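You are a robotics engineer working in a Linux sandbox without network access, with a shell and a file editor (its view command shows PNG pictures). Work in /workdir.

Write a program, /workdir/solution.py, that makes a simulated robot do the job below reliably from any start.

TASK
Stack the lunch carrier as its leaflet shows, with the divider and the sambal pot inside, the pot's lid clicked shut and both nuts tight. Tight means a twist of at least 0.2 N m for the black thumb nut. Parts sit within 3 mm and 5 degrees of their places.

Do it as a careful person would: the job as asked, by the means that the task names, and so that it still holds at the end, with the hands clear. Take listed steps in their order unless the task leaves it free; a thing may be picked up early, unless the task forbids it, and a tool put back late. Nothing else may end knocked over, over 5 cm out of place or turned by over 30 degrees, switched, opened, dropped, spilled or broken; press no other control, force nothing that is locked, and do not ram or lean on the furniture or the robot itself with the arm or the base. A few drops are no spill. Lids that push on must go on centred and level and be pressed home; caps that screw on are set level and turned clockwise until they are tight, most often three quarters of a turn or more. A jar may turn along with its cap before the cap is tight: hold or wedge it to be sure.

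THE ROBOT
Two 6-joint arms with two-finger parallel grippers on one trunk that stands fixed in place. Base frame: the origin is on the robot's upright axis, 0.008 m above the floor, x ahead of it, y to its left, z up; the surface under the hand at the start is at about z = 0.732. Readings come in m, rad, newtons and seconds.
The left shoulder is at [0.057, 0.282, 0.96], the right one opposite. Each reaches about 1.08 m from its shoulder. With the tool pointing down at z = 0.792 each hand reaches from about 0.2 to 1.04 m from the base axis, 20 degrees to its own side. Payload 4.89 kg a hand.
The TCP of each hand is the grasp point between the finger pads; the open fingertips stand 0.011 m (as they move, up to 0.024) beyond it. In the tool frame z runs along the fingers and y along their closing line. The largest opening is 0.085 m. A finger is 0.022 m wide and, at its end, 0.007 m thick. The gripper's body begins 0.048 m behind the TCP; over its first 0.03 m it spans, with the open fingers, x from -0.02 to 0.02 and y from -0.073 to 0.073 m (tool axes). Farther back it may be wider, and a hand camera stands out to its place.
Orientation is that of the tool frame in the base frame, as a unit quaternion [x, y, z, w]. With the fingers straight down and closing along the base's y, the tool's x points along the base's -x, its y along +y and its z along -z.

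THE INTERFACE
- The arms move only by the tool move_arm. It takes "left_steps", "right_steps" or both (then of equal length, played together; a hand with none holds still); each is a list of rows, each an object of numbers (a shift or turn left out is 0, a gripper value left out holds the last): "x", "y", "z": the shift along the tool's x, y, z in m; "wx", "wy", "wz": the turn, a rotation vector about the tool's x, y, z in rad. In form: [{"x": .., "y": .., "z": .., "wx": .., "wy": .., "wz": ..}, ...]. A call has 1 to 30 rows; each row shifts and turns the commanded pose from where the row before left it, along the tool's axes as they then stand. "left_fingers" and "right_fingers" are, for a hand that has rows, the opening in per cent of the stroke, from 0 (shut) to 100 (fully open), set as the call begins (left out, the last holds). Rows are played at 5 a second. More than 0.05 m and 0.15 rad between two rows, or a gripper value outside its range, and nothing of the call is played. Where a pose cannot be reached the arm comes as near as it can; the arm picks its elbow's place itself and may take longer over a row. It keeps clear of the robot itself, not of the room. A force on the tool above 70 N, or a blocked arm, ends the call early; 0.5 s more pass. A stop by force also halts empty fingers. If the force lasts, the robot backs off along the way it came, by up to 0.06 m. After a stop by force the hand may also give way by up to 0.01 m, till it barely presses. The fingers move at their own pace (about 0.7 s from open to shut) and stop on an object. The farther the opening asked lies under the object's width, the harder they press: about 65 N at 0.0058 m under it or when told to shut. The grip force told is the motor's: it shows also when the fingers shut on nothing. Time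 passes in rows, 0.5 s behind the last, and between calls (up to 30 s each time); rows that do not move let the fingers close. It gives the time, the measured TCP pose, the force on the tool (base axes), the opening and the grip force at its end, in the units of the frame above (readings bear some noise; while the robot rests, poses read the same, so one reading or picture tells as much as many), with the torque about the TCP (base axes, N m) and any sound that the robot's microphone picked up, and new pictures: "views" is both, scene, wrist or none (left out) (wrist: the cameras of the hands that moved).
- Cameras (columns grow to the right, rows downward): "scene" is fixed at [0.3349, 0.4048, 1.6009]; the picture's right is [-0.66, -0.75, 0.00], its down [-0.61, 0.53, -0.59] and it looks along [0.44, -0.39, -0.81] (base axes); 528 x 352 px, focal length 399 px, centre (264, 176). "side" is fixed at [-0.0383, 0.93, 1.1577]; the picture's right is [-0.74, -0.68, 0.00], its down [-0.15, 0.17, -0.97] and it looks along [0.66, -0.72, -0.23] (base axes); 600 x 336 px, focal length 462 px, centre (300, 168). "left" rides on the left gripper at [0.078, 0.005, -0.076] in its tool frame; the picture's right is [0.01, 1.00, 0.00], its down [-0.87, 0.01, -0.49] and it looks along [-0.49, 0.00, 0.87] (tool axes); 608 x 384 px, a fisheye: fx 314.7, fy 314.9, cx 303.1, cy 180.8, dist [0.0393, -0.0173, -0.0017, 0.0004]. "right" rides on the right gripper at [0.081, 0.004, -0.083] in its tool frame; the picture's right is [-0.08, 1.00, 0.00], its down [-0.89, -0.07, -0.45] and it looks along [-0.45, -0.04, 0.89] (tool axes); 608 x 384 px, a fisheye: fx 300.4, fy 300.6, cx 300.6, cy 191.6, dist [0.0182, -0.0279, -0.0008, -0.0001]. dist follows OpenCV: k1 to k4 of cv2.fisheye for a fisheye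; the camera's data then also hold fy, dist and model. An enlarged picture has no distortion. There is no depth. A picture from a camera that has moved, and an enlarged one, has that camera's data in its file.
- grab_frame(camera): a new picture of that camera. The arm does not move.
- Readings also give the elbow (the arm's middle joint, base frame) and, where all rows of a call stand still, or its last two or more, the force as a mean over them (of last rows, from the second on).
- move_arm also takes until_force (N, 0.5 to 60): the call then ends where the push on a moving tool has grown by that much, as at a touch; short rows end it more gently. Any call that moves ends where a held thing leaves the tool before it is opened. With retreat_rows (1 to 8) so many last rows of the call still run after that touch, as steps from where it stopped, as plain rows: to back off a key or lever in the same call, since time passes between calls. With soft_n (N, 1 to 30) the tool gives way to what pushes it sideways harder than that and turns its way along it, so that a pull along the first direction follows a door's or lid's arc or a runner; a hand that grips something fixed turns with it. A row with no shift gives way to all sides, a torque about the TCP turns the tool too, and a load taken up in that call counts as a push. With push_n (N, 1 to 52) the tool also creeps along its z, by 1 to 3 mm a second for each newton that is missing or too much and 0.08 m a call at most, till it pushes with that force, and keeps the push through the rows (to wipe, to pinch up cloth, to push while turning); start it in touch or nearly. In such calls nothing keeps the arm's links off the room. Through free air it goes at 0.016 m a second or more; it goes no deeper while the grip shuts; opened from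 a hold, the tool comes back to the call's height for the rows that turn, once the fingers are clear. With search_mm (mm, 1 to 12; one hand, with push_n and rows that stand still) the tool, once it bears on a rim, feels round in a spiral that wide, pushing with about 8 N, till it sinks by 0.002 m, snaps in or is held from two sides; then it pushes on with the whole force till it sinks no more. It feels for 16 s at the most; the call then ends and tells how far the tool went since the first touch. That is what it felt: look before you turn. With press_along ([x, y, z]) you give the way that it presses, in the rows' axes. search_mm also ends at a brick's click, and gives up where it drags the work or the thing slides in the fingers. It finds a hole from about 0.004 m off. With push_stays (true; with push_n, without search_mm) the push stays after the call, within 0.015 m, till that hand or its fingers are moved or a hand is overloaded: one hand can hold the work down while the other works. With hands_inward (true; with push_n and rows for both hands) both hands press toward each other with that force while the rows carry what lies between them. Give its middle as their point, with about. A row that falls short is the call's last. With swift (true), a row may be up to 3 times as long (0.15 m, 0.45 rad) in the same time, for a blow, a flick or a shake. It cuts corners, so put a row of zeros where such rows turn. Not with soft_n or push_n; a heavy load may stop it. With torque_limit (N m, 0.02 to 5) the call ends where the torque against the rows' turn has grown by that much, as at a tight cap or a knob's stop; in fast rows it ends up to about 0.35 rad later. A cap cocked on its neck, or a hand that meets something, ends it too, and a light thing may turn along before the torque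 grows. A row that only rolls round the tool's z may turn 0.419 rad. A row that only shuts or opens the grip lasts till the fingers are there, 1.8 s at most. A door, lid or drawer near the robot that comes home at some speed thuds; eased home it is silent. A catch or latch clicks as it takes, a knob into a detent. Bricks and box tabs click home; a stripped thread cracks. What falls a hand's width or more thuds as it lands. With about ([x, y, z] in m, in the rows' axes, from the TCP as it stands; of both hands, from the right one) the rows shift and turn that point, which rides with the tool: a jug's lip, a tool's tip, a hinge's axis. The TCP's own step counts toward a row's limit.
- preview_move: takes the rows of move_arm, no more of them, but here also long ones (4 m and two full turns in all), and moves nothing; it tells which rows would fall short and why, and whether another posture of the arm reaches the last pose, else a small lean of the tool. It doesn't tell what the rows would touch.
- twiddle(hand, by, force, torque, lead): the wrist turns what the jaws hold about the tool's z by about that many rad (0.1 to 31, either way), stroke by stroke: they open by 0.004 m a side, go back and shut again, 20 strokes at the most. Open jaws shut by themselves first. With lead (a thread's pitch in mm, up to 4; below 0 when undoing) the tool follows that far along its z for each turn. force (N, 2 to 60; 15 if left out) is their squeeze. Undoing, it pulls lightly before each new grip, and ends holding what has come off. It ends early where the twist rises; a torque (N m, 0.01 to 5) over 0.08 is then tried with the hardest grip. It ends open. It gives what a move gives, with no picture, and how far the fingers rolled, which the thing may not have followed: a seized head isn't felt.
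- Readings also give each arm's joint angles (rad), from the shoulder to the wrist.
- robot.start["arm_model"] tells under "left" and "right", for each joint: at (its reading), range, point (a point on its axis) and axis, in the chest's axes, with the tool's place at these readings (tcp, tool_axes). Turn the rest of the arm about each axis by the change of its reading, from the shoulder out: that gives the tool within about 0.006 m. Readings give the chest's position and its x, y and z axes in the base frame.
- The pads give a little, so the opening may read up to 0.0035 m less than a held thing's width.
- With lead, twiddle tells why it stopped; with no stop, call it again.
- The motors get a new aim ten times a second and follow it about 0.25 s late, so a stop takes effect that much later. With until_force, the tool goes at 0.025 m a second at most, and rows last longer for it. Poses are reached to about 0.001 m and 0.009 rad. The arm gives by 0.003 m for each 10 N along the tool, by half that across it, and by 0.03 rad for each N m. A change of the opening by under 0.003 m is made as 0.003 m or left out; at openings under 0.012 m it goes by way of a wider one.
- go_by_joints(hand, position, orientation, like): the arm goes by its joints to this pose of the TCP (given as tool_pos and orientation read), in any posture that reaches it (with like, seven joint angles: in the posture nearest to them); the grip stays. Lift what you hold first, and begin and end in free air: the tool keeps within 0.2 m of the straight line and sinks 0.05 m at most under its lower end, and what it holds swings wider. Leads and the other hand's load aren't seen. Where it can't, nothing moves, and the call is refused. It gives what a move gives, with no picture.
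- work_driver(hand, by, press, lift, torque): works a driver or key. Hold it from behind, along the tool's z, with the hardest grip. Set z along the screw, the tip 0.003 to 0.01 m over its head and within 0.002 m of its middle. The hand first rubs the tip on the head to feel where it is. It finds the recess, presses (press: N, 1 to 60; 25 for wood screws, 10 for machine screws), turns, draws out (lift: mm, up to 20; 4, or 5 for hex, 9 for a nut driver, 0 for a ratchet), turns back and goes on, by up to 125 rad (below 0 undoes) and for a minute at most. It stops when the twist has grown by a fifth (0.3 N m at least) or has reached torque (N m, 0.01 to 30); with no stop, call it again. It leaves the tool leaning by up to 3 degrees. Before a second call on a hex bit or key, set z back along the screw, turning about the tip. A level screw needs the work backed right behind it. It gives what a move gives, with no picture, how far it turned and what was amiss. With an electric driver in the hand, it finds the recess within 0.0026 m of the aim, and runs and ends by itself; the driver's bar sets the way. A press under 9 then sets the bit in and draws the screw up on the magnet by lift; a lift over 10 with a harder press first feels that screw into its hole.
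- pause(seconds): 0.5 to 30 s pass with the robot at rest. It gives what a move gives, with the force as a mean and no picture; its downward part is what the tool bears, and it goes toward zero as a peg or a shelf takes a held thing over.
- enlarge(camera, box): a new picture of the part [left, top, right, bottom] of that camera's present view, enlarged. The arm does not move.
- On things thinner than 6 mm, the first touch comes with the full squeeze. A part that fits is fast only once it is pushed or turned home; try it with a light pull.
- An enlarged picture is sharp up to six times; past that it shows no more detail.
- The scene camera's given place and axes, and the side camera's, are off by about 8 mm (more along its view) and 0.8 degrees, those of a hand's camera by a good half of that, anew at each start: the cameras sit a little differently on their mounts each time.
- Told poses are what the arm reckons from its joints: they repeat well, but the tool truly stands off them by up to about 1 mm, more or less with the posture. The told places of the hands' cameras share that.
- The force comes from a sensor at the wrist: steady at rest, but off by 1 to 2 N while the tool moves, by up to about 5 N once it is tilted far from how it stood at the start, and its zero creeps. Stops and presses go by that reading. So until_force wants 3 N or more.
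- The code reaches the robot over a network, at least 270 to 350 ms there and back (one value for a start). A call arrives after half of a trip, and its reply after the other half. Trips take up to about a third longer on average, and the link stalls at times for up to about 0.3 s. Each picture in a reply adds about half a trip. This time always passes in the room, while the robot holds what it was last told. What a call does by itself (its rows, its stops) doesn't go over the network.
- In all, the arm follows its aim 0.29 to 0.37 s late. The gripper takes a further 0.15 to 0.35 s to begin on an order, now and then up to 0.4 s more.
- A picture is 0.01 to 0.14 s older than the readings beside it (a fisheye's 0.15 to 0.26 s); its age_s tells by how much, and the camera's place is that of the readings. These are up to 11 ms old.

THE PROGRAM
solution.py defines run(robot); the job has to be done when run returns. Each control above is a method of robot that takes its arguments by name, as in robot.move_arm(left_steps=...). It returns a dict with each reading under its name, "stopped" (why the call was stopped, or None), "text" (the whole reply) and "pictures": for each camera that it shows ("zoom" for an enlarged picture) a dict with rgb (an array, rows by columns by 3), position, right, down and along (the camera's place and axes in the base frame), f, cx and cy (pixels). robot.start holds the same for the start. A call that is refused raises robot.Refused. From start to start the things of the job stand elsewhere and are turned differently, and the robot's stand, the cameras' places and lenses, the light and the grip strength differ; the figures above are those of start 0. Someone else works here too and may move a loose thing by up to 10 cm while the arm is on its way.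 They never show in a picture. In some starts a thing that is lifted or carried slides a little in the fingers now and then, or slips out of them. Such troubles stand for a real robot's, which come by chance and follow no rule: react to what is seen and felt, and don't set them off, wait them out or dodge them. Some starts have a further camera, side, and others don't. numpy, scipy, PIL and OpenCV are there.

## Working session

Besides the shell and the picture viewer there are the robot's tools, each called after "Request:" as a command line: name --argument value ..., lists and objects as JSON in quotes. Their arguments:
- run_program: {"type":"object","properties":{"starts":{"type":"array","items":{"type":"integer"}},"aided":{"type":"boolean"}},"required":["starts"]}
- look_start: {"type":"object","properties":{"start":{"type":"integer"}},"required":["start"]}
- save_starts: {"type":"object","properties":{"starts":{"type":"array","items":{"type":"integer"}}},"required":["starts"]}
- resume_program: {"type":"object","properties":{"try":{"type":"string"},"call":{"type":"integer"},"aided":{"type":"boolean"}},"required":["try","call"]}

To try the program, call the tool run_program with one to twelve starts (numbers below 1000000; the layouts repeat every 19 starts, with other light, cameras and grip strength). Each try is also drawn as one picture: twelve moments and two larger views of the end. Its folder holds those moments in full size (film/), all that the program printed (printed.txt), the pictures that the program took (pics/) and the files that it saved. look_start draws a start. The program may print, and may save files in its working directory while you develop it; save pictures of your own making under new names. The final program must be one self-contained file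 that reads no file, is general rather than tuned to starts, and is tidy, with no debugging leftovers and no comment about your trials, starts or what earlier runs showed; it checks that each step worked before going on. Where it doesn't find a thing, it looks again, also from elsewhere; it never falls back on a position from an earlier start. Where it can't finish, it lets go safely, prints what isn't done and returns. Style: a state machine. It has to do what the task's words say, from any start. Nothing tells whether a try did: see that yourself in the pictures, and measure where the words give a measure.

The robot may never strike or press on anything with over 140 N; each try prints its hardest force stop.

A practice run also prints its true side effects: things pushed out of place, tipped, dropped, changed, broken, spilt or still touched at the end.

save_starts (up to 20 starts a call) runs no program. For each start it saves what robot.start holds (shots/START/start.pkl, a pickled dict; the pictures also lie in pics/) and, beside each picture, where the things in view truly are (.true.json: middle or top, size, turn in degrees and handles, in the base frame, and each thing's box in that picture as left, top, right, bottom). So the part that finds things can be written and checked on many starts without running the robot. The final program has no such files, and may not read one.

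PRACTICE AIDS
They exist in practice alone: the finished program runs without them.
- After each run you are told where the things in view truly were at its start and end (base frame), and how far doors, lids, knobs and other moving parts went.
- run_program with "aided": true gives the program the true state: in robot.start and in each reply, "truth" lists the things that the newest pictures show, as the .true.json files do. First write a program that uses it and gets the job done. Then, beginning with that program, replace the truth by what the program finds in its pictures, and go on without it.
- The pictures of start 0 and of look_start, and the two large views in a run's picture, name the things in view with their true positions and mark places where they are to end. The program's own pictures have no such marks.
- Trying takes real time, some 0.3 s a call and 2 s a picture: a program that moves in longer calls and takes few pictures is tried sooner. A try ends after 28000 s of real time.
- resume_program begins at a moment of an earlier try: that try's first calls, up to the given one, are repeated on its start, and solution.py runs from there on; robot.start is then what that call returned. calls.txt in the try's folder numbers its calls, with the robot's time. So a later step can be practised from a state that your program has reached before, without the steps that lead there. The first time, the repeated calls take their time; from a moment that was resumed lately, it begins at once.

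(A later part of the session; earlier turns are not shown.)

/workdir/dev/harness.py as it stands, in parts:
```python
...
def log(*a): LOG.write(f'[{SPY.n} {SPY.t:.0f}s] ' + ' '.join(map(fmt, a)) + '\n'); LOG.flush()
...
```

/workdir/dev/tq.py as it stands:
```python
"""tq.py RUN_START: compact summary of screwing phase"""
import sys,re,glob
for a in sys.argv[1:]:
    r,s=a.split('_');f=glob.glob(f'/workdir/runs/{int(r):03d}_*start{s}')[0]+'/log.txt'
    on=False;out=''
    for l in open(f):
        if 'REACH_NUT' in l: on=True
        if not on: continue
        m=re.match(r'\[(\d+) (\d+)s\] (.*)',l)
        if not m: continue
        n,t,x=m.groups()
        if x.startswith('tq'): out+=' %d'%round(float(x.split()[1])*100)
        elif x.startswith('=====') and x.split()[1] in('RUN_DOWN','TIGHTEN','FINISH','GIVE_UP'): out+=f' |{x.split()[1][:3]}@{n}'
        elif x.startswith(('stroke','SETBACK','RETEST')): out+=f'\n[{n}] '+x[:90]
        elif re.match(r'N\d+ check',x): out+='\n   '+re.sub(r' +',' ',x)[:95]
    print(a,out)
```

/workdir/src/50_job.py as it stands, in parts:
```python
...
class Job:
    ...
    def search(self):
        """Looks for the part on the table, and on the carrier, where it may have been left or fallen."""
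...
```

View /tmp/v/a.png

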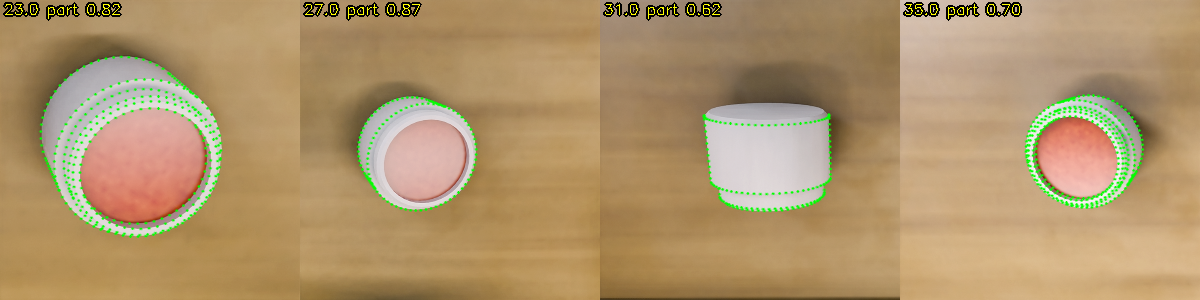

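```bash
cd /workdir && . dev/env; sed -n '/^class Body/,$p' src/20_solids.py; python - <<'E'
import glob,re
for f in sorted(glob.glob('/workdir/runs/0[12]*/log.txt')):
    on=False;out=''
    for l in open(f):
        if '=====' in l: on='PICK sambal' in l or (on and 'sambal' in l and 'FIND' not in l and 'SEARCH' not in l and 'RELEASE' not in l)
        if on and 'move_arm' in l:
            m=re.search(r' o([\d.]+) g([\d.]+)',l); g=re.search(r"fingers': ([\d.]+)",l)
            if m and float(m[2])>0.5: out+=(f" [{float(g[1])*.85:.1f}]" if g else '')+f" {m[1]}/{m[2]}"+('!' if 'left the' in l else '')
    if out: print(f.split('/')[-2][:3],f.split('start')[-1][:2],out[:170])
E
```

```text
class Body:
    """Solids at a pose, and the factor by which they are larger than their drawn sizes."""

    def __init__(self, solids, pose, scale=1.0):
        self.solids, self.pose, self.scale = solids, pose, scale
        self.match = self.evidence = 0.0

    @property
    def position(self):
        return self.pose[:3, 3]

    def point(self, local):
        return apply(self.pose, np.asarray(local, float) * MM * self.scale)

    def local(self, points):
        return apply(inverse(self.pose), points) / (MM * self.scale)

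    def corners(self):
        return self.point(np.vstack([solid.corners() for solid in self.solids]))

    def cloud(self):
        return self.point(np.vstack([solid.cloud() for solid in self.solids]))

    def at(self, pose):
        return Body(self.solids, pose, self.scale)

    def covers(self, points, eye):
        points, eye = self.local(points), self.local(eye)
        return np.any([solid.covers(points, eye) for solid in self.solids], axis=0)

    def outline(self, view):
        """The edges that a view can see: points in space, their pixels, normals in the picture and weights."""
        rows = np.vstack([solid.edges(self.local(view.eye)) for solid in self.solids])
        points = self.point(rows[:, :3])
        pixels = view.project(points)
        seen = view.shows(pixels)
        for body in [self] + view.screens:
            seen &= ~body.covers(points, view.eye)
        along = unit(view.project(self.point(rows[:, :3] + 0.1 * rows[:, 3:6])) - pixels)
        return points[seen], pixels[seen], (along[:, ::-1] * [1, -1])[seen], rows[seen, 6]


# ---------------------------------------------------------------- fitting solids to pictures

def edge_marks(view, pixels, normals, reach, keep=5):
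    """The strongest colour edges within `reach` pixels along each normal: their offsets and strengths."""
    step = max(0.75, reach / 22)
    offsets = np.arange(-np.ceil(reach / step) - 2, np.ceil(reach / step) + 3) * step
    line = pixels[:, None] + offsets[:, None] * normals[:, None]
    along = (normals[:, ::-1] * [1, -1])[:, None]
    colours = np.mean([view.sample(line + k * along) for k in (-2.4, -1.2, 0, 1.2, 2.4)], axis=0)
    change = np.linalg.norm(colours[:, 2:] - colours[:, :-2], axis=2) / (0.4 + colours[:, 1:-1, 0] / 80)
    left, middle, right = change[:, :-2], change[:, 1:-1], change[:, 2:]
    peak = np.where((middle > left) & (middle >= right) & view.shows(line[:, 2:-2], 1), middle, 0)
    place = offsets[2:-2] + step * np.clip((right - left) / (2 * (2 * middle - left - right) + 1e-9), -0.5, 0.5)
    best = np.argsort(-peak, axis=1)[:, :keep]
    peak = np.maximum(np.take_along_axis(peak, best, 1) - 1.0, 0)
    return np.take_along_axis(place, best, 1), peak / (peak + 4.0)


def edge_equations(body, views, reach):
    """Per edge point: how it moves with the pose, the scale and each view's drift, and the edges near it (m)."""
    slopes, offsets, strengths, weights, grain = [], [], [], [], []
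    for index, view in enumerate(views):
        points, pixels, normals, weight = body.outline(view)
        if len(points) < 8:
            continue
        push = np.column_stack([np.sum((view.project(points + 1e-4 * axis) - pixels) * normals, axis=1) / 1e-4
                                for axis in body.pose[:3, :3].T])
        pixel = 1 / np.linalg.norm(push, axis=1)
        push, lever = unit(push), apply(inverse(body.pose), points)
        drift = np.zeros((len(points), 2 * len(views)))
        drift[:, 2 * index:2 * index + 2] = normals
        offset, strength = edge_marks(view, pixels, normals, max(reach / np.median(pixel), 3))
        slopes.append(np.column_stack([push, np.cross(lever, push), np.sum(lever * push, axis=1), drift]))
        offsets.append(offset * pixel[:, None])
        strengths.append(strength)
        weights.append(weight)
        grain.append(pixel)
    return [np.concatenate(rows) for rows in (slopes, offsets, strengths, weights, grain)] if slopes else None


def fit(guess, views, spread, reach=4 * MM, drift=0.15 * MM):
    """The body near `guess` whose edges lie best on those in the views.

    `spread` tells how far it may be expected to shift, turn (its own axes) and grow; `match` of the result is
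    the share of its edges that were found, `evidence` their amount."""
    body = guess.at(guess.pose)
    stiffness = 1 / (np.r_[spread, np.full(2 * len(views), drift)] + 1e-7) ** 2
    state = np.zeros(len(stiffness))
    for width in np.geomspace(reach, 0.7 * MM, 4):
        equations = edge_equations(body, views, width + 0.5 * MM)
        if equations is None:
            body.match = 0.0
            break
        slopes, offsets, strengths, weights, grain = equations
        finest = np.maximum(0.5 * grain, 0.15 * MM)
        move = np.r_[np.zeros(7), state[7:]]
        state[7:] = 0
        for share in (0.7, 0.6, 0.5, 0.4, 0.33, 0.27, 0.22):
            blur = np.maximum(share * width, finest)
            pull = strengths * np.exp(-0.5 * ((offsets - (slopes @ move)[:, None]) / blur[:, None]) ** 2)
            total = pull.sum(axis=1) + 1e-9
            trust = weights * total / (total + 0.3) / (2 * blur) ** 2
            move = np.linalg.solve((slopes.T * trust) @ slopes + np.diag(stiffness),
                                   (slopes.T * trust) @ (np.sum(pull * offsets, axis=1) / total) - stiffness * state)
        state += move
        body.pose, body.scale = body.pose @ twist(move), body.scale * (1 + move[6])
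        near = np.exp(-0.5 * ((offsets - (slopes @ move)[:, None]) / (1.5 * finest[:, None])) ** 2)
        body.match = np.average(np.max(near * np.minimum(2 * strengths, 1), axis=1), weights=weights)
        body.evidence = body.match * weights.sum()
    return body


def leeway(shift, rise, tilt, yaw, growth=0.0):
    """A `spread` for fit: shift and rise in mm, tilt and yaw in rad."""
    return np.array([shift * MM, shift * MM, rise * MM, tilt, tilt, yaw, growth])


def best_of(bodies):
    return max(bodies, key=lambda body: body.match)


def polish(body, views, spread, hop=1.3 * MM):
    """Fits from several places close by, since parallel edges can be taken for each other."""
    hops = [np.zeros(3)] + [sign * hop * axis for axis in (X, Y, 1.5 * Z) for sign in (-1, 1)]
    return best_of(fit(body.at(body.pose @ frame(by)), views, spread, 1.15 * hop, 0.25 * MM)
                   for by in hops if np.all(np.abs(by) <= 2 * spread[:3]))


def screened(views, bodies):
    """The same views, knowing that these bodies stand in the way."""
    copies = [copy(view) for view in views]
    for view in copies:
        view.screens = view.screens + list(bodies)
    return copies
010 10  [39.4] 41.2/6.2 41.2/6.2 41.2/5.5 41.2/6.6 41.2/5.4 41.2/6.1 41.2/6.0 41.2/5.8
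010 18  [42.2] 43.7/6.3 43.7/5.8 43.7/5.7 43.7/5.8 43.7/5.9 43.3/6.0 43.3/5.1 43.3/5.2 43.3/4.8 43.3/4.6
012 1/  [40.2] 40.3/1.9 [39.7] 40.3/1.2 [39.2] 40.0/3.6 [38.7] 40.0/5.3 [38.2] 39.6/7.3 [37.7] 39.2/13.9 [41.9] 42.2/0.8 [37.2] 39.2/11.5 [36.7] 39.2/14.7 [36.2] 38.9/17.3 [35.7
012 14  [40.1] 40.3/0.9 [39.6] 40.3/1.4 [39.1] 40.0/2.5 [38.6] 40.0/5.0 [38.1] 39.5/5.1 [37.6] 39.5/7.6 [37.1] 39.2/10.2 [36.6] 39.2/12.2 [36.1] 39.2/13.4 [35.6] 38.9/17.2 [35.1
012 3/  [41.1] 41.6/2.3 [40.6] 41.3/4.2 [40.1] 41.3/5.6 [39.6] 40.8/6.4
012 8/  [38.7] 39.3/1.8 [38.2] 39.3/3.1 [37.7] 38.7/4.3 [37.2] 38.7/5.4! [36.7] 38.7/8.1 [36.2] 38.4/9.7 [35.7] 38.4/10.5 [35.2] 38.4/12.4 [34.7] 38.1/17.5 [34.2] 38.1/19.5 [33.
014 0/  [38.9] 39.6/1.0 [38.5] 39.6/3.7 39.6/4.1 39.6/3.4 39.6/4.0 39.6/3.7 39.6/4.2 39.6/3.8 39.6/4.2
014 11  [42.3] 43.2/2.3 43.2/2.3 43.2/2.2 43.2/2.5 43.2/2.5 43.2/2.1 43.2/2.4 43.2/1.8
014 18  [43.3] 44.1/0.7 [42.9] 44.1/2.6 44.1/2.6 44.1/2.7 44.1/2.9 44.1/2.5 44.1/2.7 44.1/2.0 44.1/3.1
014 3/  [40.6] 41.6/1.0 [40.2] 41.3/4.1 41.3/4.7 41.3/4.3 41.3/4.2 41.3/4.1 41.3/4.7 41.3/4.6 41.3/5.1
014 8/  [38.4] 39.3/2.9 39.3/3.0 39.3/2.8 39.3/2.9 39.3/2.5 39.3/3.1 39.3/2.9 39.3/3.1
017 19  [38.9] 40.0/2.3 40.0/2.2 40.0/1.8 40.0/2.1 40.0/2.0 40.0/2.6 40.0/2.4 40.0/1.9
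017 24  [43.1] 44.1/3.6 44.1/4.3 44.1/4.5 44.1/4.4 44.1/4.1 44.1/4.3 44.1/4.7 44.1/4.4
017 26  [43.5] 43.9/3.8 43.9/3.5 43.9/4.1 43.9/3.2 43.9/3.7 43.9/3.7 43.9/3.6 43.9/3.9
017 36  [43.3] 44.4/1.9 [42.9] 44.0/2.7 44.0/3.7 44.0/3.6 44.0/3.3 44.0/2.9 44.0/3.7 44.0/3.0 44.4/3.6
017 37  [43.2] 43.6/3.2 43.6/3.4 43.6/3.2 43.6/3.3 43.6/2.7 43.6/2.7 43.6/2.7 43.6/3.4
018 20  [39.3] 40.3/3.0 40.3/2.8 40.3/2.8 40.3/2.6 40.3/3.0 40.3/2.8 40.3/2.4 40.3/2.8
018 21  [42.4] 43.2/0.8 [42.0] 43.2/1.9 [41.6] 43.2/3.6 43.2/3.3 43.2/3.4 43.2/3.7 43.2/3.8 43.2/3.8 43.2/3.6 43.2/3.8
018 22  [40.7] 41.2/3.6 41.2/3.4 41.2/3.9 41.2/3.5 41.2/3.1 41.2/3.6 41.2/3.2 41.2/3.8
018 23  [41.9] 42.8/3.2 42.8/3.1 42.8/3.0 42.8/2.8 42.8/2.6 42.8/2.9 42.8/3.2 42.8/2.9
018 30  [42.5] 43.2/3.0 43.2/3.0 43.2/3.0 43.2/2.6 43.2/2.6 43.2/3.3 43.2/3.3 43.2/3.7
018 32  [39.4] 40.3/5.0 40.3/4.7 40.3/4.9 40.3/4.8 40.3/4.9 40.3/4.6 40.3/5.0 40.3/4.3
020 25  [41.3] 42.0/2.8 42.0/3.5 42.0/2.6 42.0/2.7 42.0/2.9 42.0/2.8 42.0/2.8 42.0/2.8
022 43  [43.0] 44.0/3.1 44.0/2.8 44.0/3.0 44.0/3.1 44.0/2.8 44.0/3.1 44.0/3.4 44.0/3.3
022 45  [43.5] 44.4/2.4! 44.4/2.6 44.4/2.5 44.4/2.9 44.4/2.8 44.4/2.3 44.4/2.5 44.4/2.0
022 46  [38.4] 39.3/2.9 [38.0] 38.9/5.6 38.9/4.7 38.9/4.7 38.9/5.0 38.9/5.2 38.9/4.7 38.9/4.8 38.9/4.6
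022 47  [43.1] 44.0/1.9 [42.7] 44.0/4.7 44.0/3.7 44.0/4.5 44.0/4.4 44.0/4.6 44.0/3.2 44.0/4.1 44.0/4.4
022 48  [37.5] 38.4/2.2 [37.1] 46.4/1.3! [36.7] 38.4/4.9 38.4/4.4 38.4/3.9 38.4/4.9 38.4/4.2 38.4/4.9 38.4/3.9 38.4/4.3
022 50  [47.4] 47.3/1.0 [43.6] 43.0/6.2! 43.0/6.0 43.0/5.4 43.0/6.2 [42.8] 43.7/3.2 43.7/3.2 43.7/3.0 43.7/3.1 [43.2] 43.7/1.4 [42.8] 43.0/5.2 43.0/4.4 43.0/4.9 43.0/3.8 43.0/3.
022 52  [39.3] 40.0/3.0 40.0/2.7 40.0/2.7 40.0/2.8 40.0/3.5 40.0/3.1 40.0/3.1 40.0/3.0
022 53  [39.1] 40.0/2.3 40.0/2.2 40.0/1.6 40.0/2.1 40.0/2.1 40.0/1.8 40.0/1.7 40.4/2.7
022 54  [40.3] 41.6/1.9 [39.9] 39.7/36.7 41.6/2.6! 44.8/2.2! [40.3] 41.3/3.2 41.3/2.5 41.3/3.0 41.3/3.1 41.3/3.5 41.3/2.9 41.3/3.2 41.3/4.0
022 56  [43.1] 44.1/1.9 [42.7] 43.7/4.1 43.7/4.0 43.7/3.5 43.7/4.0 43.7/3.8 43.7/4.0 43.7/3.6 44.1/4.6
```

```bash
cd /workdir && . dev/env; for s in 47 48; do dev/lg 22 $s 'SETBACK the right arm was' '===== CARRY' '=====|N[0-9]+ |SETBACK|grip|drag' | cut -c1-140 | head -n 40; echo; done; python dev/tq.py 22_50 22_56 22_43 22_46 | cut -c1-250
```

```text
[263 568s] SETBACK the right arm was stopped in row 6 (right hand): the held thing left the tool; the commanded pose is now the measured one
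[263 568s] ===== SEARCH handle cpu 97
[268 577s] N72 stack m 0.57 [729.99 42.78 738.78] yaw 6.93 tilt 0.00 
[268 577s] N73 check m 0.25 [730.79 43.55 906.39] yaw 8.52 tilt 0.93 d=[0.88 0.67 -5.63 13.74 -8.7 27.94]
[276 595s] ===== FIND_PART handle cpu 111
[281 613s] N74 part m 0.73 [683.96 -150.44 750.72] yaw 133.87 tilt 0.00 likeness=0.63 found=True
[281 613s] ===== PICK handle cpu 117
[281 613s] grip 0.04 [-0.81 0. 0.68 -0.15 0.75 0.]
[283 621s] N75 near m 0.77 [683.91 -150.15 750.59] yaw 133.79 tilt 0.00 moved=[-0.05 0.29 -0.13]
[287 629s] N76 load m 0.76 [683.7 -150.36 795.21] yaw 133.78 tilt 0.19 d=[0.35 0.06 -0.12 2.39 -2.32 0.1]
[287 629s] ===== INSPECT handle cpu 117
[287 629s] ===== CARRY handle cpu 117

[273 561s] SETBACK the right arm was stopped in row 8 (right hand): the held thing left the tool; the commanded pose is now the measured one
[273 561s] ===== SEARCH thumb nut cpu 95
[278 570s] N78 stack m 0.58 [746.74 -44.93 743.5] yaw 53.50 tilt 0.00 
[278 570s] N79 check m 0.20 [706.03 -101.7 897.37] yaw 53.48 tilt 1.64 d=[-0.58 -1.05 -0.28 -17.71 22.59 -0.17]
[286 589s] ===== FIND_PART thumb nut cpu 102
[291 598s] N80 part m 0.85 [793.39 -358.81 752.63] yaw -0.06 tilt 0.00 likeness=0.94 found=True
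[291 598s] ===== PICK thumb nut cpu 103
[291 598s] grip 0.33 [-0. 0.15 0.79 -0.36 0.75 0.]
[293 601s] N81 near m 0.87 [792.9 -359.17 752.72] yaw -0.06 tilt 0.00 moved=[-0.49 -0.35 0.09]
[297 609s] N82 load m 0.86 [792.56 -359.06 797.73] yaw -0.06 tilt 0.15 d=[-0.1 0.11 0.2 0.11 2.55 -0.01]
[297 609s] ===== INSPECT thumb nut cpu 104
[297 609s] ===== CARRY thumb nut cpu 104

22_50 
   N108 check m 0.80 [740.59 141.24 927.39] yaw 86.43 tilt 0.64 d=[ -0.06 -0.08 5.56 -4.67 -10.09 
[380] stroke left 1.35 2.20 0 hold 0.90 0.80 |RUN@386 0 3 6 0 0 3 0 1 1 1 2 2 3
   N110 check m 0.78 [740.49 142.33 924.39] yaw 86.45 tilt 0.93 d=[ 0.37 0.5 3. -12.02 -10.79 0.02
   N112 check m 0.81 [732.6 -18.42 926.85] yaw 87.02 tilt 0.88 d=[ 0.42 0.41 5.91 -14.49 -5.05 -0.
[428] stroke right 1.35 2.20 0 hold -0.90 0.65 |RUN@434 1 0 2 2 4 1 4 1 1 3 0 2 1 2 3 3 2 2 3 4 3 0 3 3 4 2 3 0 17 |TIG@494 19 20 20 21 20 21 20 21 22 21 22 28 27 31 30 31 31 26 24 33 27 28 29 31 31 32 31 29 26 30 57 123
   N114 check m 0.80 [730.43 -18.31 920.07] yaw 85.33 tilt 0.61 d=[ 0.87 1.34 -2.42 -3.66 -9.96 0.
   N116 check m 0.77 [744.38 141.86 924.72] yaw 84.40 tilt 0.84 d=[ 1.18 1.01 3.07 -10.17 -10.6 0.
[542] stroke left 1.27 2.12 0 hold 0.90 0.80 |RUN@548 5 4 5 3 5 3 3 5 2 6 4 6 6 8 16 |TIG@580 14 12 17 14 15 17 17 18 17 18 23 21 24 26 102
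   N118 check m 0.74 [746.76 140.38 921.54] yaw 82.72 tilt 0.46 d=[ 0.42 0.01 0.03 -1.12 -7.94 -0. |FIN@604
22_56 
   N98 check m 0.79 [888.69 83.29 924.35] yaw 17.54 tilt 0.13 d=[-0.22 -0.21 6.47 -1.58 1.65 -0.01
[325] stroke left 0.60 0.40 0.10 hold 1.20 0.80 |RUN@331 0 1 3 1 1 0 0 1 1 0 0 4 1 2 0 2 1 1 0 3 1 0 0 2 -1 0 0 2 1 2 1 3 2 2 2 2 1 0
   N100 check m 0.75 [890.07 83.58 920.66] yaw 17.27 tilt 0.48 d=[-0.28 -0.45 2.95 -6.99 4.65 -0.0
   N102 check m 0.77 [738.14 36.85 924.7 ] yaw 17.40 tilt 0.61 d=[-0.25 0.64 6.9 9.89 -3.98 0.19]
[424] stroke right 1.35 1.00 0 hold -1.80 0.80 |RUN@430 -1 -2 3 1 -1 0 1 0 -1 2 1 0 -1 1 0 0 1 0 0 -2 0 1 -1 -1 0 0 0 2 1 0 -3 1 -2 15 |TIG@500 15 12 14 13 17 14 16 16 16 19 18 19 19 20 18 19 19 20 19 20 22 22 22 23 23 23 22 48 101
   N104 check m 0.74 [737.19 37.92 917.01] yaw 15.51 tilt 1.09 d=[ 0.64 -0.01 -1.7 -1.2 -19. 0.21]
   N106 check m 0.73 [890.24 80.08 920.88] yaw 15.60 tilt 0.37 d=[ 0.09 -0.65 2.4 1.51 6.36 0.01]
[545] stroke left 0.67 0.62 0.20 hold 0.90 1.10 |RUN@551 1 -1 4 0 3 0 0 0 2 3 0 1 4 2 1 -3 2 -1 0 1 -1 2 0 2 2 1 4 5 2 7 2 7 12 895 |TIG@622 124
   N108 check m 0.73 [880.22 93.92 917.09] yaw 21.37 tilt 0.00 d=[-0.14 2.43 -1.35 0.03 0.02 0.07] |FIN@634
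22_43 
   N97 check m 0.72 [746.1 136. 913.54] yaw 87.34 tilt 0.40 d=[ 0.81 -0.17 5.25 -5.56 -4.09 -0.05]
[318] stroke left 1.35 2.20 0 hold 0.60 0.95 |RUN@324 4 2 1 3 1 3 2 2 3 3 2 4
   N99 check m 0.74 [746.17 136.08 911.03] yaw 87.70 tilt 0.39 d=[ 0.19 -1.62 1.75 -3.36 -5.91 -0.
   N101 check m 0.79 [738.1 -22.8 915.26] yaw 87.66 tilt 0.68 d=[-0.95 -0.9 7.58 -8.97 7.77 -0.15]
[364] stroke right 1.35 2.20 0 hold -0.90 0.65 |RUN@370 2 2 3 2 1 3 4 3 2 4 2 3 3 1 5 2 2 2 3 2 3 3 1 3 0 0 3 3 1 2 0 -1 3 8 19 |TIG@443 20 20 22 18 24 22 25 24 27 26 29 29 31 29 25 29 28 30 31 32 30 30 29 30 31 33 35 37 73
   N103 check m 0.78 [736.55 -23.49 906.93] yaw 85.51 tilt 0.41 d=[-0.07 -0.47 -2.01 -7.14 0.25 -0
   N105 check m 0.73 [749.4 135.66 910.44] yaw 85.52 tilt 0.63 d=[ 1.97 0.43 1.21 -3.22 -10.55 -0.
[488] stroke left 1.27 2.12 0 hold 0.60 0.95 |RUN@494 0 2 4 2 2 1 3 2 2 2 1 1 4 4 6 3 4 5 5 6 8 10 16 |TIG@543 16 16 21 19 24 18 18 27 18 57 91
   N107 check m 0.70 [751.68 133.46 906.51] yaw 84.35 tilt 0.31 d=[ 1.08 -0.21 -1.47 -1.45 -5.26 - |FIN@563
22_46 
   N100 check m 0.75 [791.63 61.26 908.09] yaw 26.41 tilt 0.90 d=[ 0.01 0.22 3.39 1.99 -15.66 0.1 
[346] stroke left 1.20 1.07 0 hold 1.20 0.95 |RUN@352 2 3 2 0 0 1
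   N102 check m 0.74 [791.53 61.13 907.04] yaw 26.46 tilt 0.76 d=[ -0.07 0.21 2.72 -11.19 -7.06 -0
   N104 check m 0.82 [664.31 -2.84 908.59] yaw 26.54 tilt 0.55 d=[-0.17 0.22 4.01 -5.83 7.63 0.09]
[380] stroke right 1.27 1.07 0 hold -1.80 0.95 |RUN@386 2 3 0 0 3 3 4 0 -1 0 1 1 2 0 0 2 0 3 3 0 -1 1 1 2 1 9 13 23 |TIG@444 16 17 20 21 21 25 22 24 22 81
   N106 check m 0.84 [663.52 -1.51 903.86] yaw 24.67 tilt 0.54 d=[ 0.36 0.06 -1.02 1.31 -9.29 0.02
   N108 check m 0.74 [792.5 58.14 907.38] yaw 24.50 tilt 0.73 d=[ 0.41 0.6 3.86 -7.14 -10.65 -0.05
[469] stroke left 1.27 1.07 0 hold 1.20 0.95 |RUN@475 0 0 5 2 3 2 -1 1 0 0 3 5 1 1 1 5 7 5 5 8 901 |TIG@519 32 16 2 6 68
   N110 check m 0.71 [793.74 57.8 903.6 ] yaw 22.98 tilt 1.02 d=[ 0.09 -0.04 0.15 -5.43 -16.98 0.0 |FIN@535
```

```bash
cd /workdir && . dev/env; cat dev/nt.py | head -5; python dev/nt.py 22_56 612 634 | cut -c1-220; python dev/nt.py 22_46 512 530 | cut -c1-220; dev/lg 22 48 'N82 load' 'REACH_NUT' '=====|N[0-9]+ (part|near)|SETBACK|grip|drag|stock thumb|inserted' | cut -c1-140
```

```text
"""nt.py RUN_START from to: nut angle relative to the carrier, torque per call"""
import sys,re,glob,pickle,numpy as np
from scipy.spatial.transform import Rotation as R
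r,s=sys.argv[1].split('_');d=glob.glob(f'/workdir/runs/{int(r):03d}_*start{s}')[0]
T=pickle.load(open(d+'/dev.pkl','rb'))['truth']
612 car -158.0/0 lid 0.916/0 hnd 0.942/0 nuts 0.924:97/0 0.925:-12/0 | l yaw 36 Tz 0.01 F [0.1 -0.9 -0.1] o 36.1 | hold [2.4 3.4 19.6]
613 car -158.0/0 lid 0.916/0 hnd 0.942/0 nuts 0.924:97/0 0.925:-49/0 | l yaw -2 Tz 0.11 F [2.8 -1.0 1.9] o 29.6 | hold [2.9 2.8 19.6]
614 car -158.0/0 lid 0.916/0 hnd 0.942/0 nuts 0.924:97/0 0.925:-49/0 | l yaw 36 Tz 0.02 F [0.2 -0.3 -0.2] o 35.3 | hold [2.9 3.2 19.7]
615 car -158.0/0 lid 0.916/0 hnd 0.942/0 nuts 0.924:97/0 0.925:-87/0 | l yaw -2 Tz 0.08 F [3.2 -0.5 1.0] o 29.6 | hold [2.8 2.3 19.4]
616 car -158.0/0 lid 0.916/0 hnd 0.942/0 nuts 0.924:97/0 0.925:-87/0 | l yaw 36 Tz 0.0 F [-0.3 -0.5 0.0] o 35.3 | hold [1.7 2.7 19.2]
617 car -157.0/0 lid 0.916/0 hnd 0.942/0 nuts 0.924:98/0 0.925:-125/0 | l yaw -2 Tz 0.14 F [2.2 1.8 1.2] o 28.9 | hold [1.2 2.6 19.1]
618 car -157.0/0 lid 0.916/0 hnd 0.942/0 nuts 0.924:98/0 0.925:-125/0 | l yaw 36 Tz 0.0 F [0.0 -0.4 -0.1] o 35.7 | hold [1.5 3.7 18.4]
619 car -157.0/0 lid 0.916/0 hnd 0.942/0 nuts 0.924:98/0 0.925:-162/0 | l yaw -2 Tz 0.16 F [3.1 -0.5 1.8] o 28.1 | hold [1.2 2.6 19.3]
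620 car -157.0/0 lid 0.916/0 hnd 0.942/0 nuts 0.924:98/0 0.925:-162/0 | l yaw 36 Tz 0.02 F [0.2 -0.6 0.0] o 35.7 | hold [1.9 3.1 19.1]
621 car -157.0/0 lid 0.916/0 hnd 0.942/0 nuts 0.924:98/0 0.925:-163/0 | l yaw 34 Tz -0.03 F [0.4 -0.7 -0.4] o 28.5 | hold [3.2 3.2 0.7] STOP
622 car -157.0/0 lid 0.916/0 hnd 0.942/0 nuts 0.924:98/0 0.925:-163/0 | l yaw 36 Tz -0.01 F [0.3 -0.2 -0.1] o 35.3 | hold [2.8 4.0 3.3]
623 car -157.0/0 lid 0.916/0 hnd 0.942/0 nuts 0.924:98/0 0.925:-163/0 | l yaw 36 Tz 0.0 F [0.5 -0.2 -0.2] o 35.0 | hold [3.3 2.9 13.7]
624 car -157.0/0 lid 0.916/0 hnd 0.942/0 nuts 0.924:98/0 0.925:-163/0 | l yaw 36 Tz -0.01 F [0.2 -0.4 -0.4] o 35.0 | hold [3.3 2.6 19.4]
625 car -158.0/0 lid 0.916/0 hnd 0.942/0 nuts 0.924:97/0 0.925:-165/0 | l yaw 34 Tz 1.16 F [5.1 -7.2 0.2] o 28.1 | hold [-0.5 5.0 19.9]
626 car -158.0/0 lid 0.916/0 hnd 0.942/0 nuts 0.924:97/0 0.925:-165/0 | l yaw 36 Tz 0.02 F [0.3 -0.2 -0.3] o 35.7 | hold [0.3 4.0 19.8]
627 car -158.0/0 lid 0.917/0 hnd 0.942/0 nuts 0.924:98/0 0.925:-164/0 | l yaw 36 Tz 0.02 F [0.3 -0.4 -0.6] o 35.7 | hold [2.3 3.7 -0.5]
628 car -158.0/0 lid 0.917/0 hnd 0.942/0 nuts 0.924:98/0 0.925:-164/0 | l yaw 36 Tz 0.03 F [0.5 -0.6 0.0] o 35.7 | hold [2.5 3.0 -0.4]
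629 car -158.0/0 lid 0.917/0 hnd 0.942/0 nuts 0.924:98/0 0.925:-164/0 | l yaw 36 Tz 0.0 F [0.1 -0.6 -0.5] o 35.7 | hold [2.5 3.2 -0.4]
630 car -158.0/0 lid 0.917/0 hnd 0.942/0 nuts 0.924:98/0 0.925:-164/0 | l yaw 36 Tz 0.01 F [0.3 -0.5 -0.2] o 35.7 | r yaw 0 Tz 0.01 F [0.2 0.6 0.6] o 0.0
631 car -158.0/0 lid 0.917/0 hnd 0.942/0 nuts 0.924:98/0 0.925:-164/0 | l yaw -29 Tz -0.02 F [0.2 -0.4 -0.5] o 35.7 | r yaw 0 Tz 0.02 F [-0.5 0.1 0.9] o 0.0
633 car -158.0/0 lid 0.917/0 hnd 0.942/0 nuts 0.924:98/0 0.925:-164/0 | l yaw -30 Tz 0.0 F [0.2 0.5 -0.5] o 35.7 | r yaw 0 Tz 0.02 F [-0.7 0.5 1.4] o 0.0
512 car 25.0/0 lid 0.903/0 hnd 0.925/0 nuts 0.91:100/0 0.909:88/0 | l yaw -11 Tz 0.08 F [1.0 1.1 1.5] o 24.8 | hold [-1.7 0.1 16.0]
513 car 25.0/0 lid 0.903/0 hnd 0.925/0 nuts 0.91:100/0 0.909:88/0 | l yaw 62 Tz 0.02 F [-0.2 0.9 -0.3] o 32.3 | hold [-1.6 0.6 16.0]
514 car 25.0/0 lid 0.903/0 hnd 0.925/0 nuts 0.91:28/0 0.909:88/0 | l yaw -10 Tz 0.07 F [1.1 1.1 0.2] o 26.5 | hold [-1.9 -0.3 16.3]
515 car 24.0/0 lid 0.903/0 hnd 0.925/0 nuts 0.91:27/0 0.909:88/0 | l yaw 63 Tz 0.03 F [-0.6 0.1 -0.7] o 32.8 | hold [-1.3 0.0 16.2]
516 car 24.0/0 lid 0.903/0 hnd 0.925/0 nuts 0.91:-46/0 0.909:88/0 | l yaw -11 Tz 0.11 F [1.8 0.0 -0.3] o 26.0 | hold [-2.0 0.2 16.2]
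517 car 24.0/0 lid 0.903/0 hnd 0.925/0 nuts 0.91:-46/0 0.909:88/0 | l yaw 63 Tz 0.03 F [-0.9 0.4 -0.4] o 32.8 | hold [-1.0 0.1 16.2]
518 car 23.0/0 lid 0.903/0 hnd 0.925/0 nuts 0.91:-71/0 0.909:87/0 | l yaw 39 Tz 0.04 F [0.4 -0.5 0.3] o 24.8 | hold [-1.6 0.7 1.0] STOP
519 car 23.0/0 lid 0.903/0 hnd 0.925/0 nuts 0.91:-71/0 0.909:87/0 | l yaw 62 Tz 0.03 F [-0.6 0.3 -0.2] o 32.3 | hold [-1.1 0.0 1.0]
520 car 23.0/0 lid 0.903/0 hnd 0.925/0 nuts 0.91:-71/0 0.909:87/0 | l yaw 62 Tz 0.03 F [-0.5 0.4 -0.6] o 32.3 | hold [-1.9 0.2 14.5]
521 car 23.0/0 lid 0.903/0 hnd 0.925/0 nuts 0.91:-71/0 0.909:87/0 | l yaw 62 Tz 0.03 F [-0.5 0.1 -0.3] o 32.3 | hold [-3.4 -0.9 17.5]
522 car 23.0/0 lid 0.903/0 hnd 0.925/0 nuts 0.91:-71/0 0.909:87/0 | l yaw 58 Tz 0.35 F [1.4 0.4 0.8] o 26.5 | hold [-3.2 -0.5 17.2]
523 car 23.0/0 lid 0.903/0 hnd 0.925/0 nuts 0.91:-71/0 0.909:87/0 | l yaw 53 Tz 0.19 F [0.1 0.4 -0.9] o 26.0 | hold [-3.2 -0.8 17.8]
524 car 23.0/0 lid 0.903/0 hnd 0.925/0 nuts 0.91:-71/0 0.909:87/0 | l yaw 48 Tz 0.05 F [0.3 0.0 -0.7] o 25.6 | hold [-2.7 -0.8 17.4]
525 car 23.0/0 lid 0.903/0 hnd 0.925/0 nuts 0.91:-71/0 0.909:87/0 | l yaw 44 Tz 0.09 F [0.5 0.2 1.2] o 24.8 | hold [-2.8 -0.7 17.5]
526 car 23.0/0 lid 0.903/0 hnd 0.925/0 nuts 0.91:-71/0 0.909:87/0 | l yaw 40 Tz 0.71 F [2.9 -1.2 0.9] o 24.4 | hold [-3.2 -0.4 17.7]
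527 car 23.0/0 lid 0.903/0 hnd 0.925/0 nuts 0.91:-71/0 0.909:87/0 | l yaw 62 Tz 0.0 F [-0.6 0.5 0.0] o 32.3 | hold [-2.8 -0.2 17.3]
528 car 23.0/0 lid 0.903/0 hnd 0.926/0 nuts 0.91:-71/0 0.91:87/0 | l yaw 62 Tz 0.0 F [-0.6 0.5 0.3] o 32.3 | hold [-0.9 0.3 -1.2]
529 car 23.0/0 lid 0.903/0 hnd 0.926/0 nuts 0.91:-71/0 0.91:87/0 | l yaw 62 Tz 0.03 F [-0.2 0.0 -0.2] o 32.3 | hold [-0.8 0.1 -0.9]
530 car 23.0/0 lid 0.903/0 hnd 0.926/0 nuts 0.91:-71/0 0.91:87/0 | l yaw 62 Tz 0.0 F [-0.7 0.2 -0.1] o 32.3 | hold [-1.0 0.4 -1.3]
[297 609s] ===== INSPECT thumb nut cpu 104
[297 609s] ===== CARRY thumb nut cpu 104
[301 616s] ===== ALIGN thumb nut cpu 108
[305 625s] ===== INSERT thumb nut cpu 109
[307 631s] inserted 5.84 [0.15 -0.47 5.39 0.26 2.41 0.39]
[307 631s] ===== RELEASE thumb nut cpu 109
[309 634s] ===== CHECK thumb nut cpu 109
[313 641s] ===== FIND_PART thumb nut cpu 114
[318 653s] N90 part m 0.00 [796. -358.93 743.51] yaw 0.00 tilt 0.00 likeness=0.02 found=False
[322 664s] N91 part m 0.58 [1024.54 31.03 804.15] yaw 113.98 tilt 135.51 likeness=0.72 found=True
[326 676s] N92 part m 0.54 [1023.15 30.37 804.88] yaw 113.95 tilt 133.06 likeness=0.73 found=False
[326 676s] SETBACK the thumb nut isnt where it was seen
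[326 676s] ===== SEARCH thumb nut cpu 134
[339 710s] stock thumb nut [([0.992 0.017 0.754] 0.66) ([0.796 0.093 0.744] 0.55) ([1.084 -0.123 0.754] 0.54) ([1.026 -0.119 0.754] 0.49) ([
[339 710s] ===== FIND_PART thumb nut cpu 140
[344 720s] N95 part m 0.46 [990.64 10.43 761.83] yaw -1.42 tilt 43.77 likeness=0.83 found=False
[348 732s] N96 part m 0.44 [1009.91 18.47 780.53] yaw -114.74 tilt 140.84 likeness=0.07 found=False
[352 749s] N97 part m 0.74 [790.36 86.28 755.11] yaw 47.99 tilt 90.00 likeness=0.91 found=True
[356 758s] N98 part m 0.75 [789.9 86.21 755.8] yaw 48.44 tilt 90.00 likeness=0.90 found=True
[356 758s] ===== PICK thumb nut cpu 162
[356 758s] grip inf None
[356 758s] SETBACK there is no room to take the thumb nut
[356 758s] ===== DRAG thumb nut cpu 162
[356 758s] drag [-0.03 -0.02 0.] [0.8 0.09 0.79]
[363 779s] ===== FIND_PART thumb nut cpu 163
[368 791s] N99 part m 0.89 [782.94 80.31 743.69] yaw 1.14 tilt 0.00 likeness=0.86 found=True
[368 791s] ===== PICK thumb nut cpu 166
[368 791s] grip 0.14 [-1.03 -0. 0.78 0.08 0.74 0.]
[370 798s] N100 near m 0.88 [782.62 80.63 743.8] yaw 1.14 tilt 0.00 moved=[-0.32 0.32 0.11]
[374 805s] ===== INSPECT thumb nut cpu 166
[374 805s] ===== CARRY thumb nut cpu 166
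[378 814s] ===== ALIGN thumb nut cpu 171
[382 823s] ===== INSERT thumb nut cpu 172
[384 829s] inserted 5.54 [0.15 0.49 5.11 3.46 -0.63 -0.01]
[384 829s] ===== RELEASE thumb nut cpu 172
[386 832s] ===== CHECK thumb nut cpu 172
[390 837s] ===== REACH_NUT thumb nut cpu 177
```

```bash
cd /workdir && . dev/env; python dev/nt.py 22_56 545 612 | awk 'NR<10 || NR%5==0' | cut -c1-200; ls runs/022_start48/pics | head -30 | tr '\n' ' '
```

```text
546 car -165.0/0 lid 0.918/1 hnd 0.944/1 nuts 0.924:90/1 0.928:15/0 | l yaw 36 Tz 0.01 F [0.0 -0.5 0.1] o 36.1 | r yaw -0 Tz 0.05 F [-0.3 0.5 0.0] o 35.3
547 car -165.0/0 lid 0.918/1 hnd 0.944/1 nuts 0.924:90/1 0.928:15/0 | l yaw 36 Tz 0.01 F [0.0 -0.4 0.2] o 36.1 | r yaw -0 Tz 0.04 F [-0.4 0.6 -0.3] o 35.3
548 car -165.0/0 lid 0.918/1 hnd 0.944/1 nuts 0.924:90/1 0.928:15/0 | l yaw 36 Tz 0.02 F [-0.5 -0.6 0.5] o 36.1 | r yaw -0 Tz 0.04 F [-0.3 0.5 -0.3] o 35.3
549 car -165.0/0 lid 0.918/1 hnd 0.944/1 nuts 0.924:90/1 0.928:15/0 | l yaw 36 Tz 0.03 F [0.0 -0.7 0.2] o 36.1 | hold [2.3 1.9 -0.1]
550 car -165.0/0 lid 0.918/1 hnd 0.944/1 nuts 0.924:90/1 0.928:15/0 | l yaw 36 Tz 0.03 F [0.3 -0.6 0.0] o 36.1 | hold [2.5 2.5 0.3]
551 car -165.0/0 lid 0.918/2 hnd 0.943/2 nuts 0.924:90/0 0.928:15/0 | l yaw 36 Tz 0.02 F [0.1 -0.5 0.4] o 36.1 | hold [2.2 2.7 1.0] STOP
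552 car -165.0/0 lid 0.918/2 hnd 0.943/2 nuts 0.924:90/0 0.928:15/0 | l yaw 36 Tz 0.01 F [0.0 -0.4 0.0] o 36.1 | hold [1.8 3.5 15.4]
553 car -165.0/0 lid 0.918/1 hnd 0.943/1 nuts 0.924:90/0 0.928:15/0 | l yaw 36 Tz 0.02 F [0.1 -0.4 0.2] o 36.1 | hold [1.7 2.0 17.3]
554 car -165.0/0 lid 0.918/1 hnd 0.943/1 nuts 0.924:90/0 0.928:-24/0 | l yaw -2 Tz 0.03 F [1.5 -0.2 1.5] o 27.7 | hold [1.6 2.1 17.1]
555 car -165.0/0 lid 0.918/1 hnd 0.943/1 nuts 0.924:90/0 0.928:-24/0 | l yaw 36 Tz 0.01 F [0.1 -0.8 0.1] o 35.7 | hold [1.7 3.0 17.7]
560 car -164.0/0 lid 0.918/1 hnd 0.943/1 nuts 0.924:91/0 0.928:-139/0 | l yaw -3 Tz 0.05 F [2.5 1.8 1.4] o 29.6 | hold [0.3 3.9 17.6]
565 car -164.0/0 lid 0.918/1 hnd 0.943/1 nuts 0.924:91/0 0.928:144/0 | l yaw 36 Tz 0.02 F [0.3 -0.3 0.3] o 35.7 | hold [2.3 4.3 17.9]
570 car -163.0/0 lid 0.917/1 hnd 0.943/1 nuts 0.924:92/0 0.927:29/0 | l yaw -2 Tz 0.05 F [2.6 1.7 2.4] o 28.9 | hold [1.6 3.1 18.0]
575 car -163.0/0 lid 0.917/1 hnd 0.943/1 nuts 0.924:92/0 0.927:-47/0 | l yaw 36 Tz 0.01 F [0.0 -0.1 0.5] o 35.3 | hold [2.9 2.7 17.3]
580 car -162.0/0 lid 0.917/1 hnd 0.943/1 nuts 0.924:93/0 0.927:-161/0 | l yaw -2 Tz 0.05 F [2.2 0.0 -0.1] o 27.7 | hold [2.5 2.6 18.1]
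585 car -161.0/0 lid 0.917/1 hnd 0.943/1 nuts 0.924:94/0 0.926:122/0 | l yaw 36 Tz 0.01 F [0.4 -0.6 0.0] o 35.7 | hold [2.5 3.0 18.1]
590 car -161.0/0 lid 0.917/1 hnd 0.942/1 nuts 0.924:94/0 0.926:8/0 | l yaw -2 Tz 0.05 F [3.0 0.3 1.5] o 29.3 | hold [2.5 1.9 17.5]
595 car -160.0/0 lid 0.917/1 hnd 0.942/1 nuts 0.924:95/0 0.926:-68/0 | l yaw 36 Tz 0.0 F [0.6 -0.3 0.5] o 35.7 | hold [3.1 2.2 16.9]
600 car -159.0/0 lid 0.917/1 hnd 0.942/1 nuts 0.924:96/0 0.926:178/0 | l yaw -2 Tz 0.06 F [2.4 0.0 2.4] o 29.6 | hold [1.9 2.4 17.1]
605 car -159.0/0 lid 0.917/1 hnd 0.942/1 nuts 0.924:96/0 0.925:102/0 | l yaw -2 Tz 0.08 F [2.4 1.3 2.0] o 28.9 | hold [2.1 2.8 19.2]
610 car -159.0/0 lid 0.917/0 hnd 0.942/0 nuts 0.924:96/0 0.925:26/0 | l yaw 36 Tz 0.01 F [0.5 -0.7 -0.1] o 35.3 | hold [3.1 3.1 19.6]
000_left.json 000_left.png 000_right.json 000_right.png 000_scene.json 000_scene.png 000_side.json 000_side.png 003_left.json 003_left.png 006_left.json 006_left.png 008_left.json 008_left.png 011_left.json 011_left.png 012_zoom.json 012_zoom.png 014_zoom.json 014_zoom.png 017_zoom.json 017_zoom.png 020_zoom.json 020_zoom.png 022_zoom.json 022_zoom.png 026_right.json 026_right.png 028_right.json 028_right.png 
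```

```bash
cd /workdir && . dev/env; dev/lg 22 56 '^\[547 ' '^\[626 ' 'left:' | awk 'NR<8 || NR%8==0' | cut -c1-200; grep -A12 -- '--- 556' runs/022_start56/text.txt | cut -c1-400 | head -30; dev/lg 22 56 '^\[327 ' '^\[410 ' 'left:' | awk 'NR<4 || NR%16==0' | cut -c1-200;  dev/lg 22 56 '^\[427 ' '^\[500 ' 'right:' | awk 'NR<4 || NR%16==0' | cut -c1-200
```

```text
--- 556
time: 1265.1
left_tool_pos: [0.8848, 0.0813, 0.9504]
left_orientation: [0.019, 0.995, -0.004, 0.101]
left_force: [1.6, -0.6, 1.3]
left_wrist_torque: [-0.07, 0.01, 0.0]
left_opening: 0.0289
left_grasp_force: 52.2
left_joint angles: [0.25, 0.958, 0.0, 0.709, 1.866, 1.609, 0.206]
left_elbow: [0.395, 0.327, 1.2049]
right_tool_pos: [0.7729, 0.0032, 0.9328]
right_orientation: [-0.372, 0.763, 0.226, 0.478]
right_force: [3.2, 4.8, 17.3]
```

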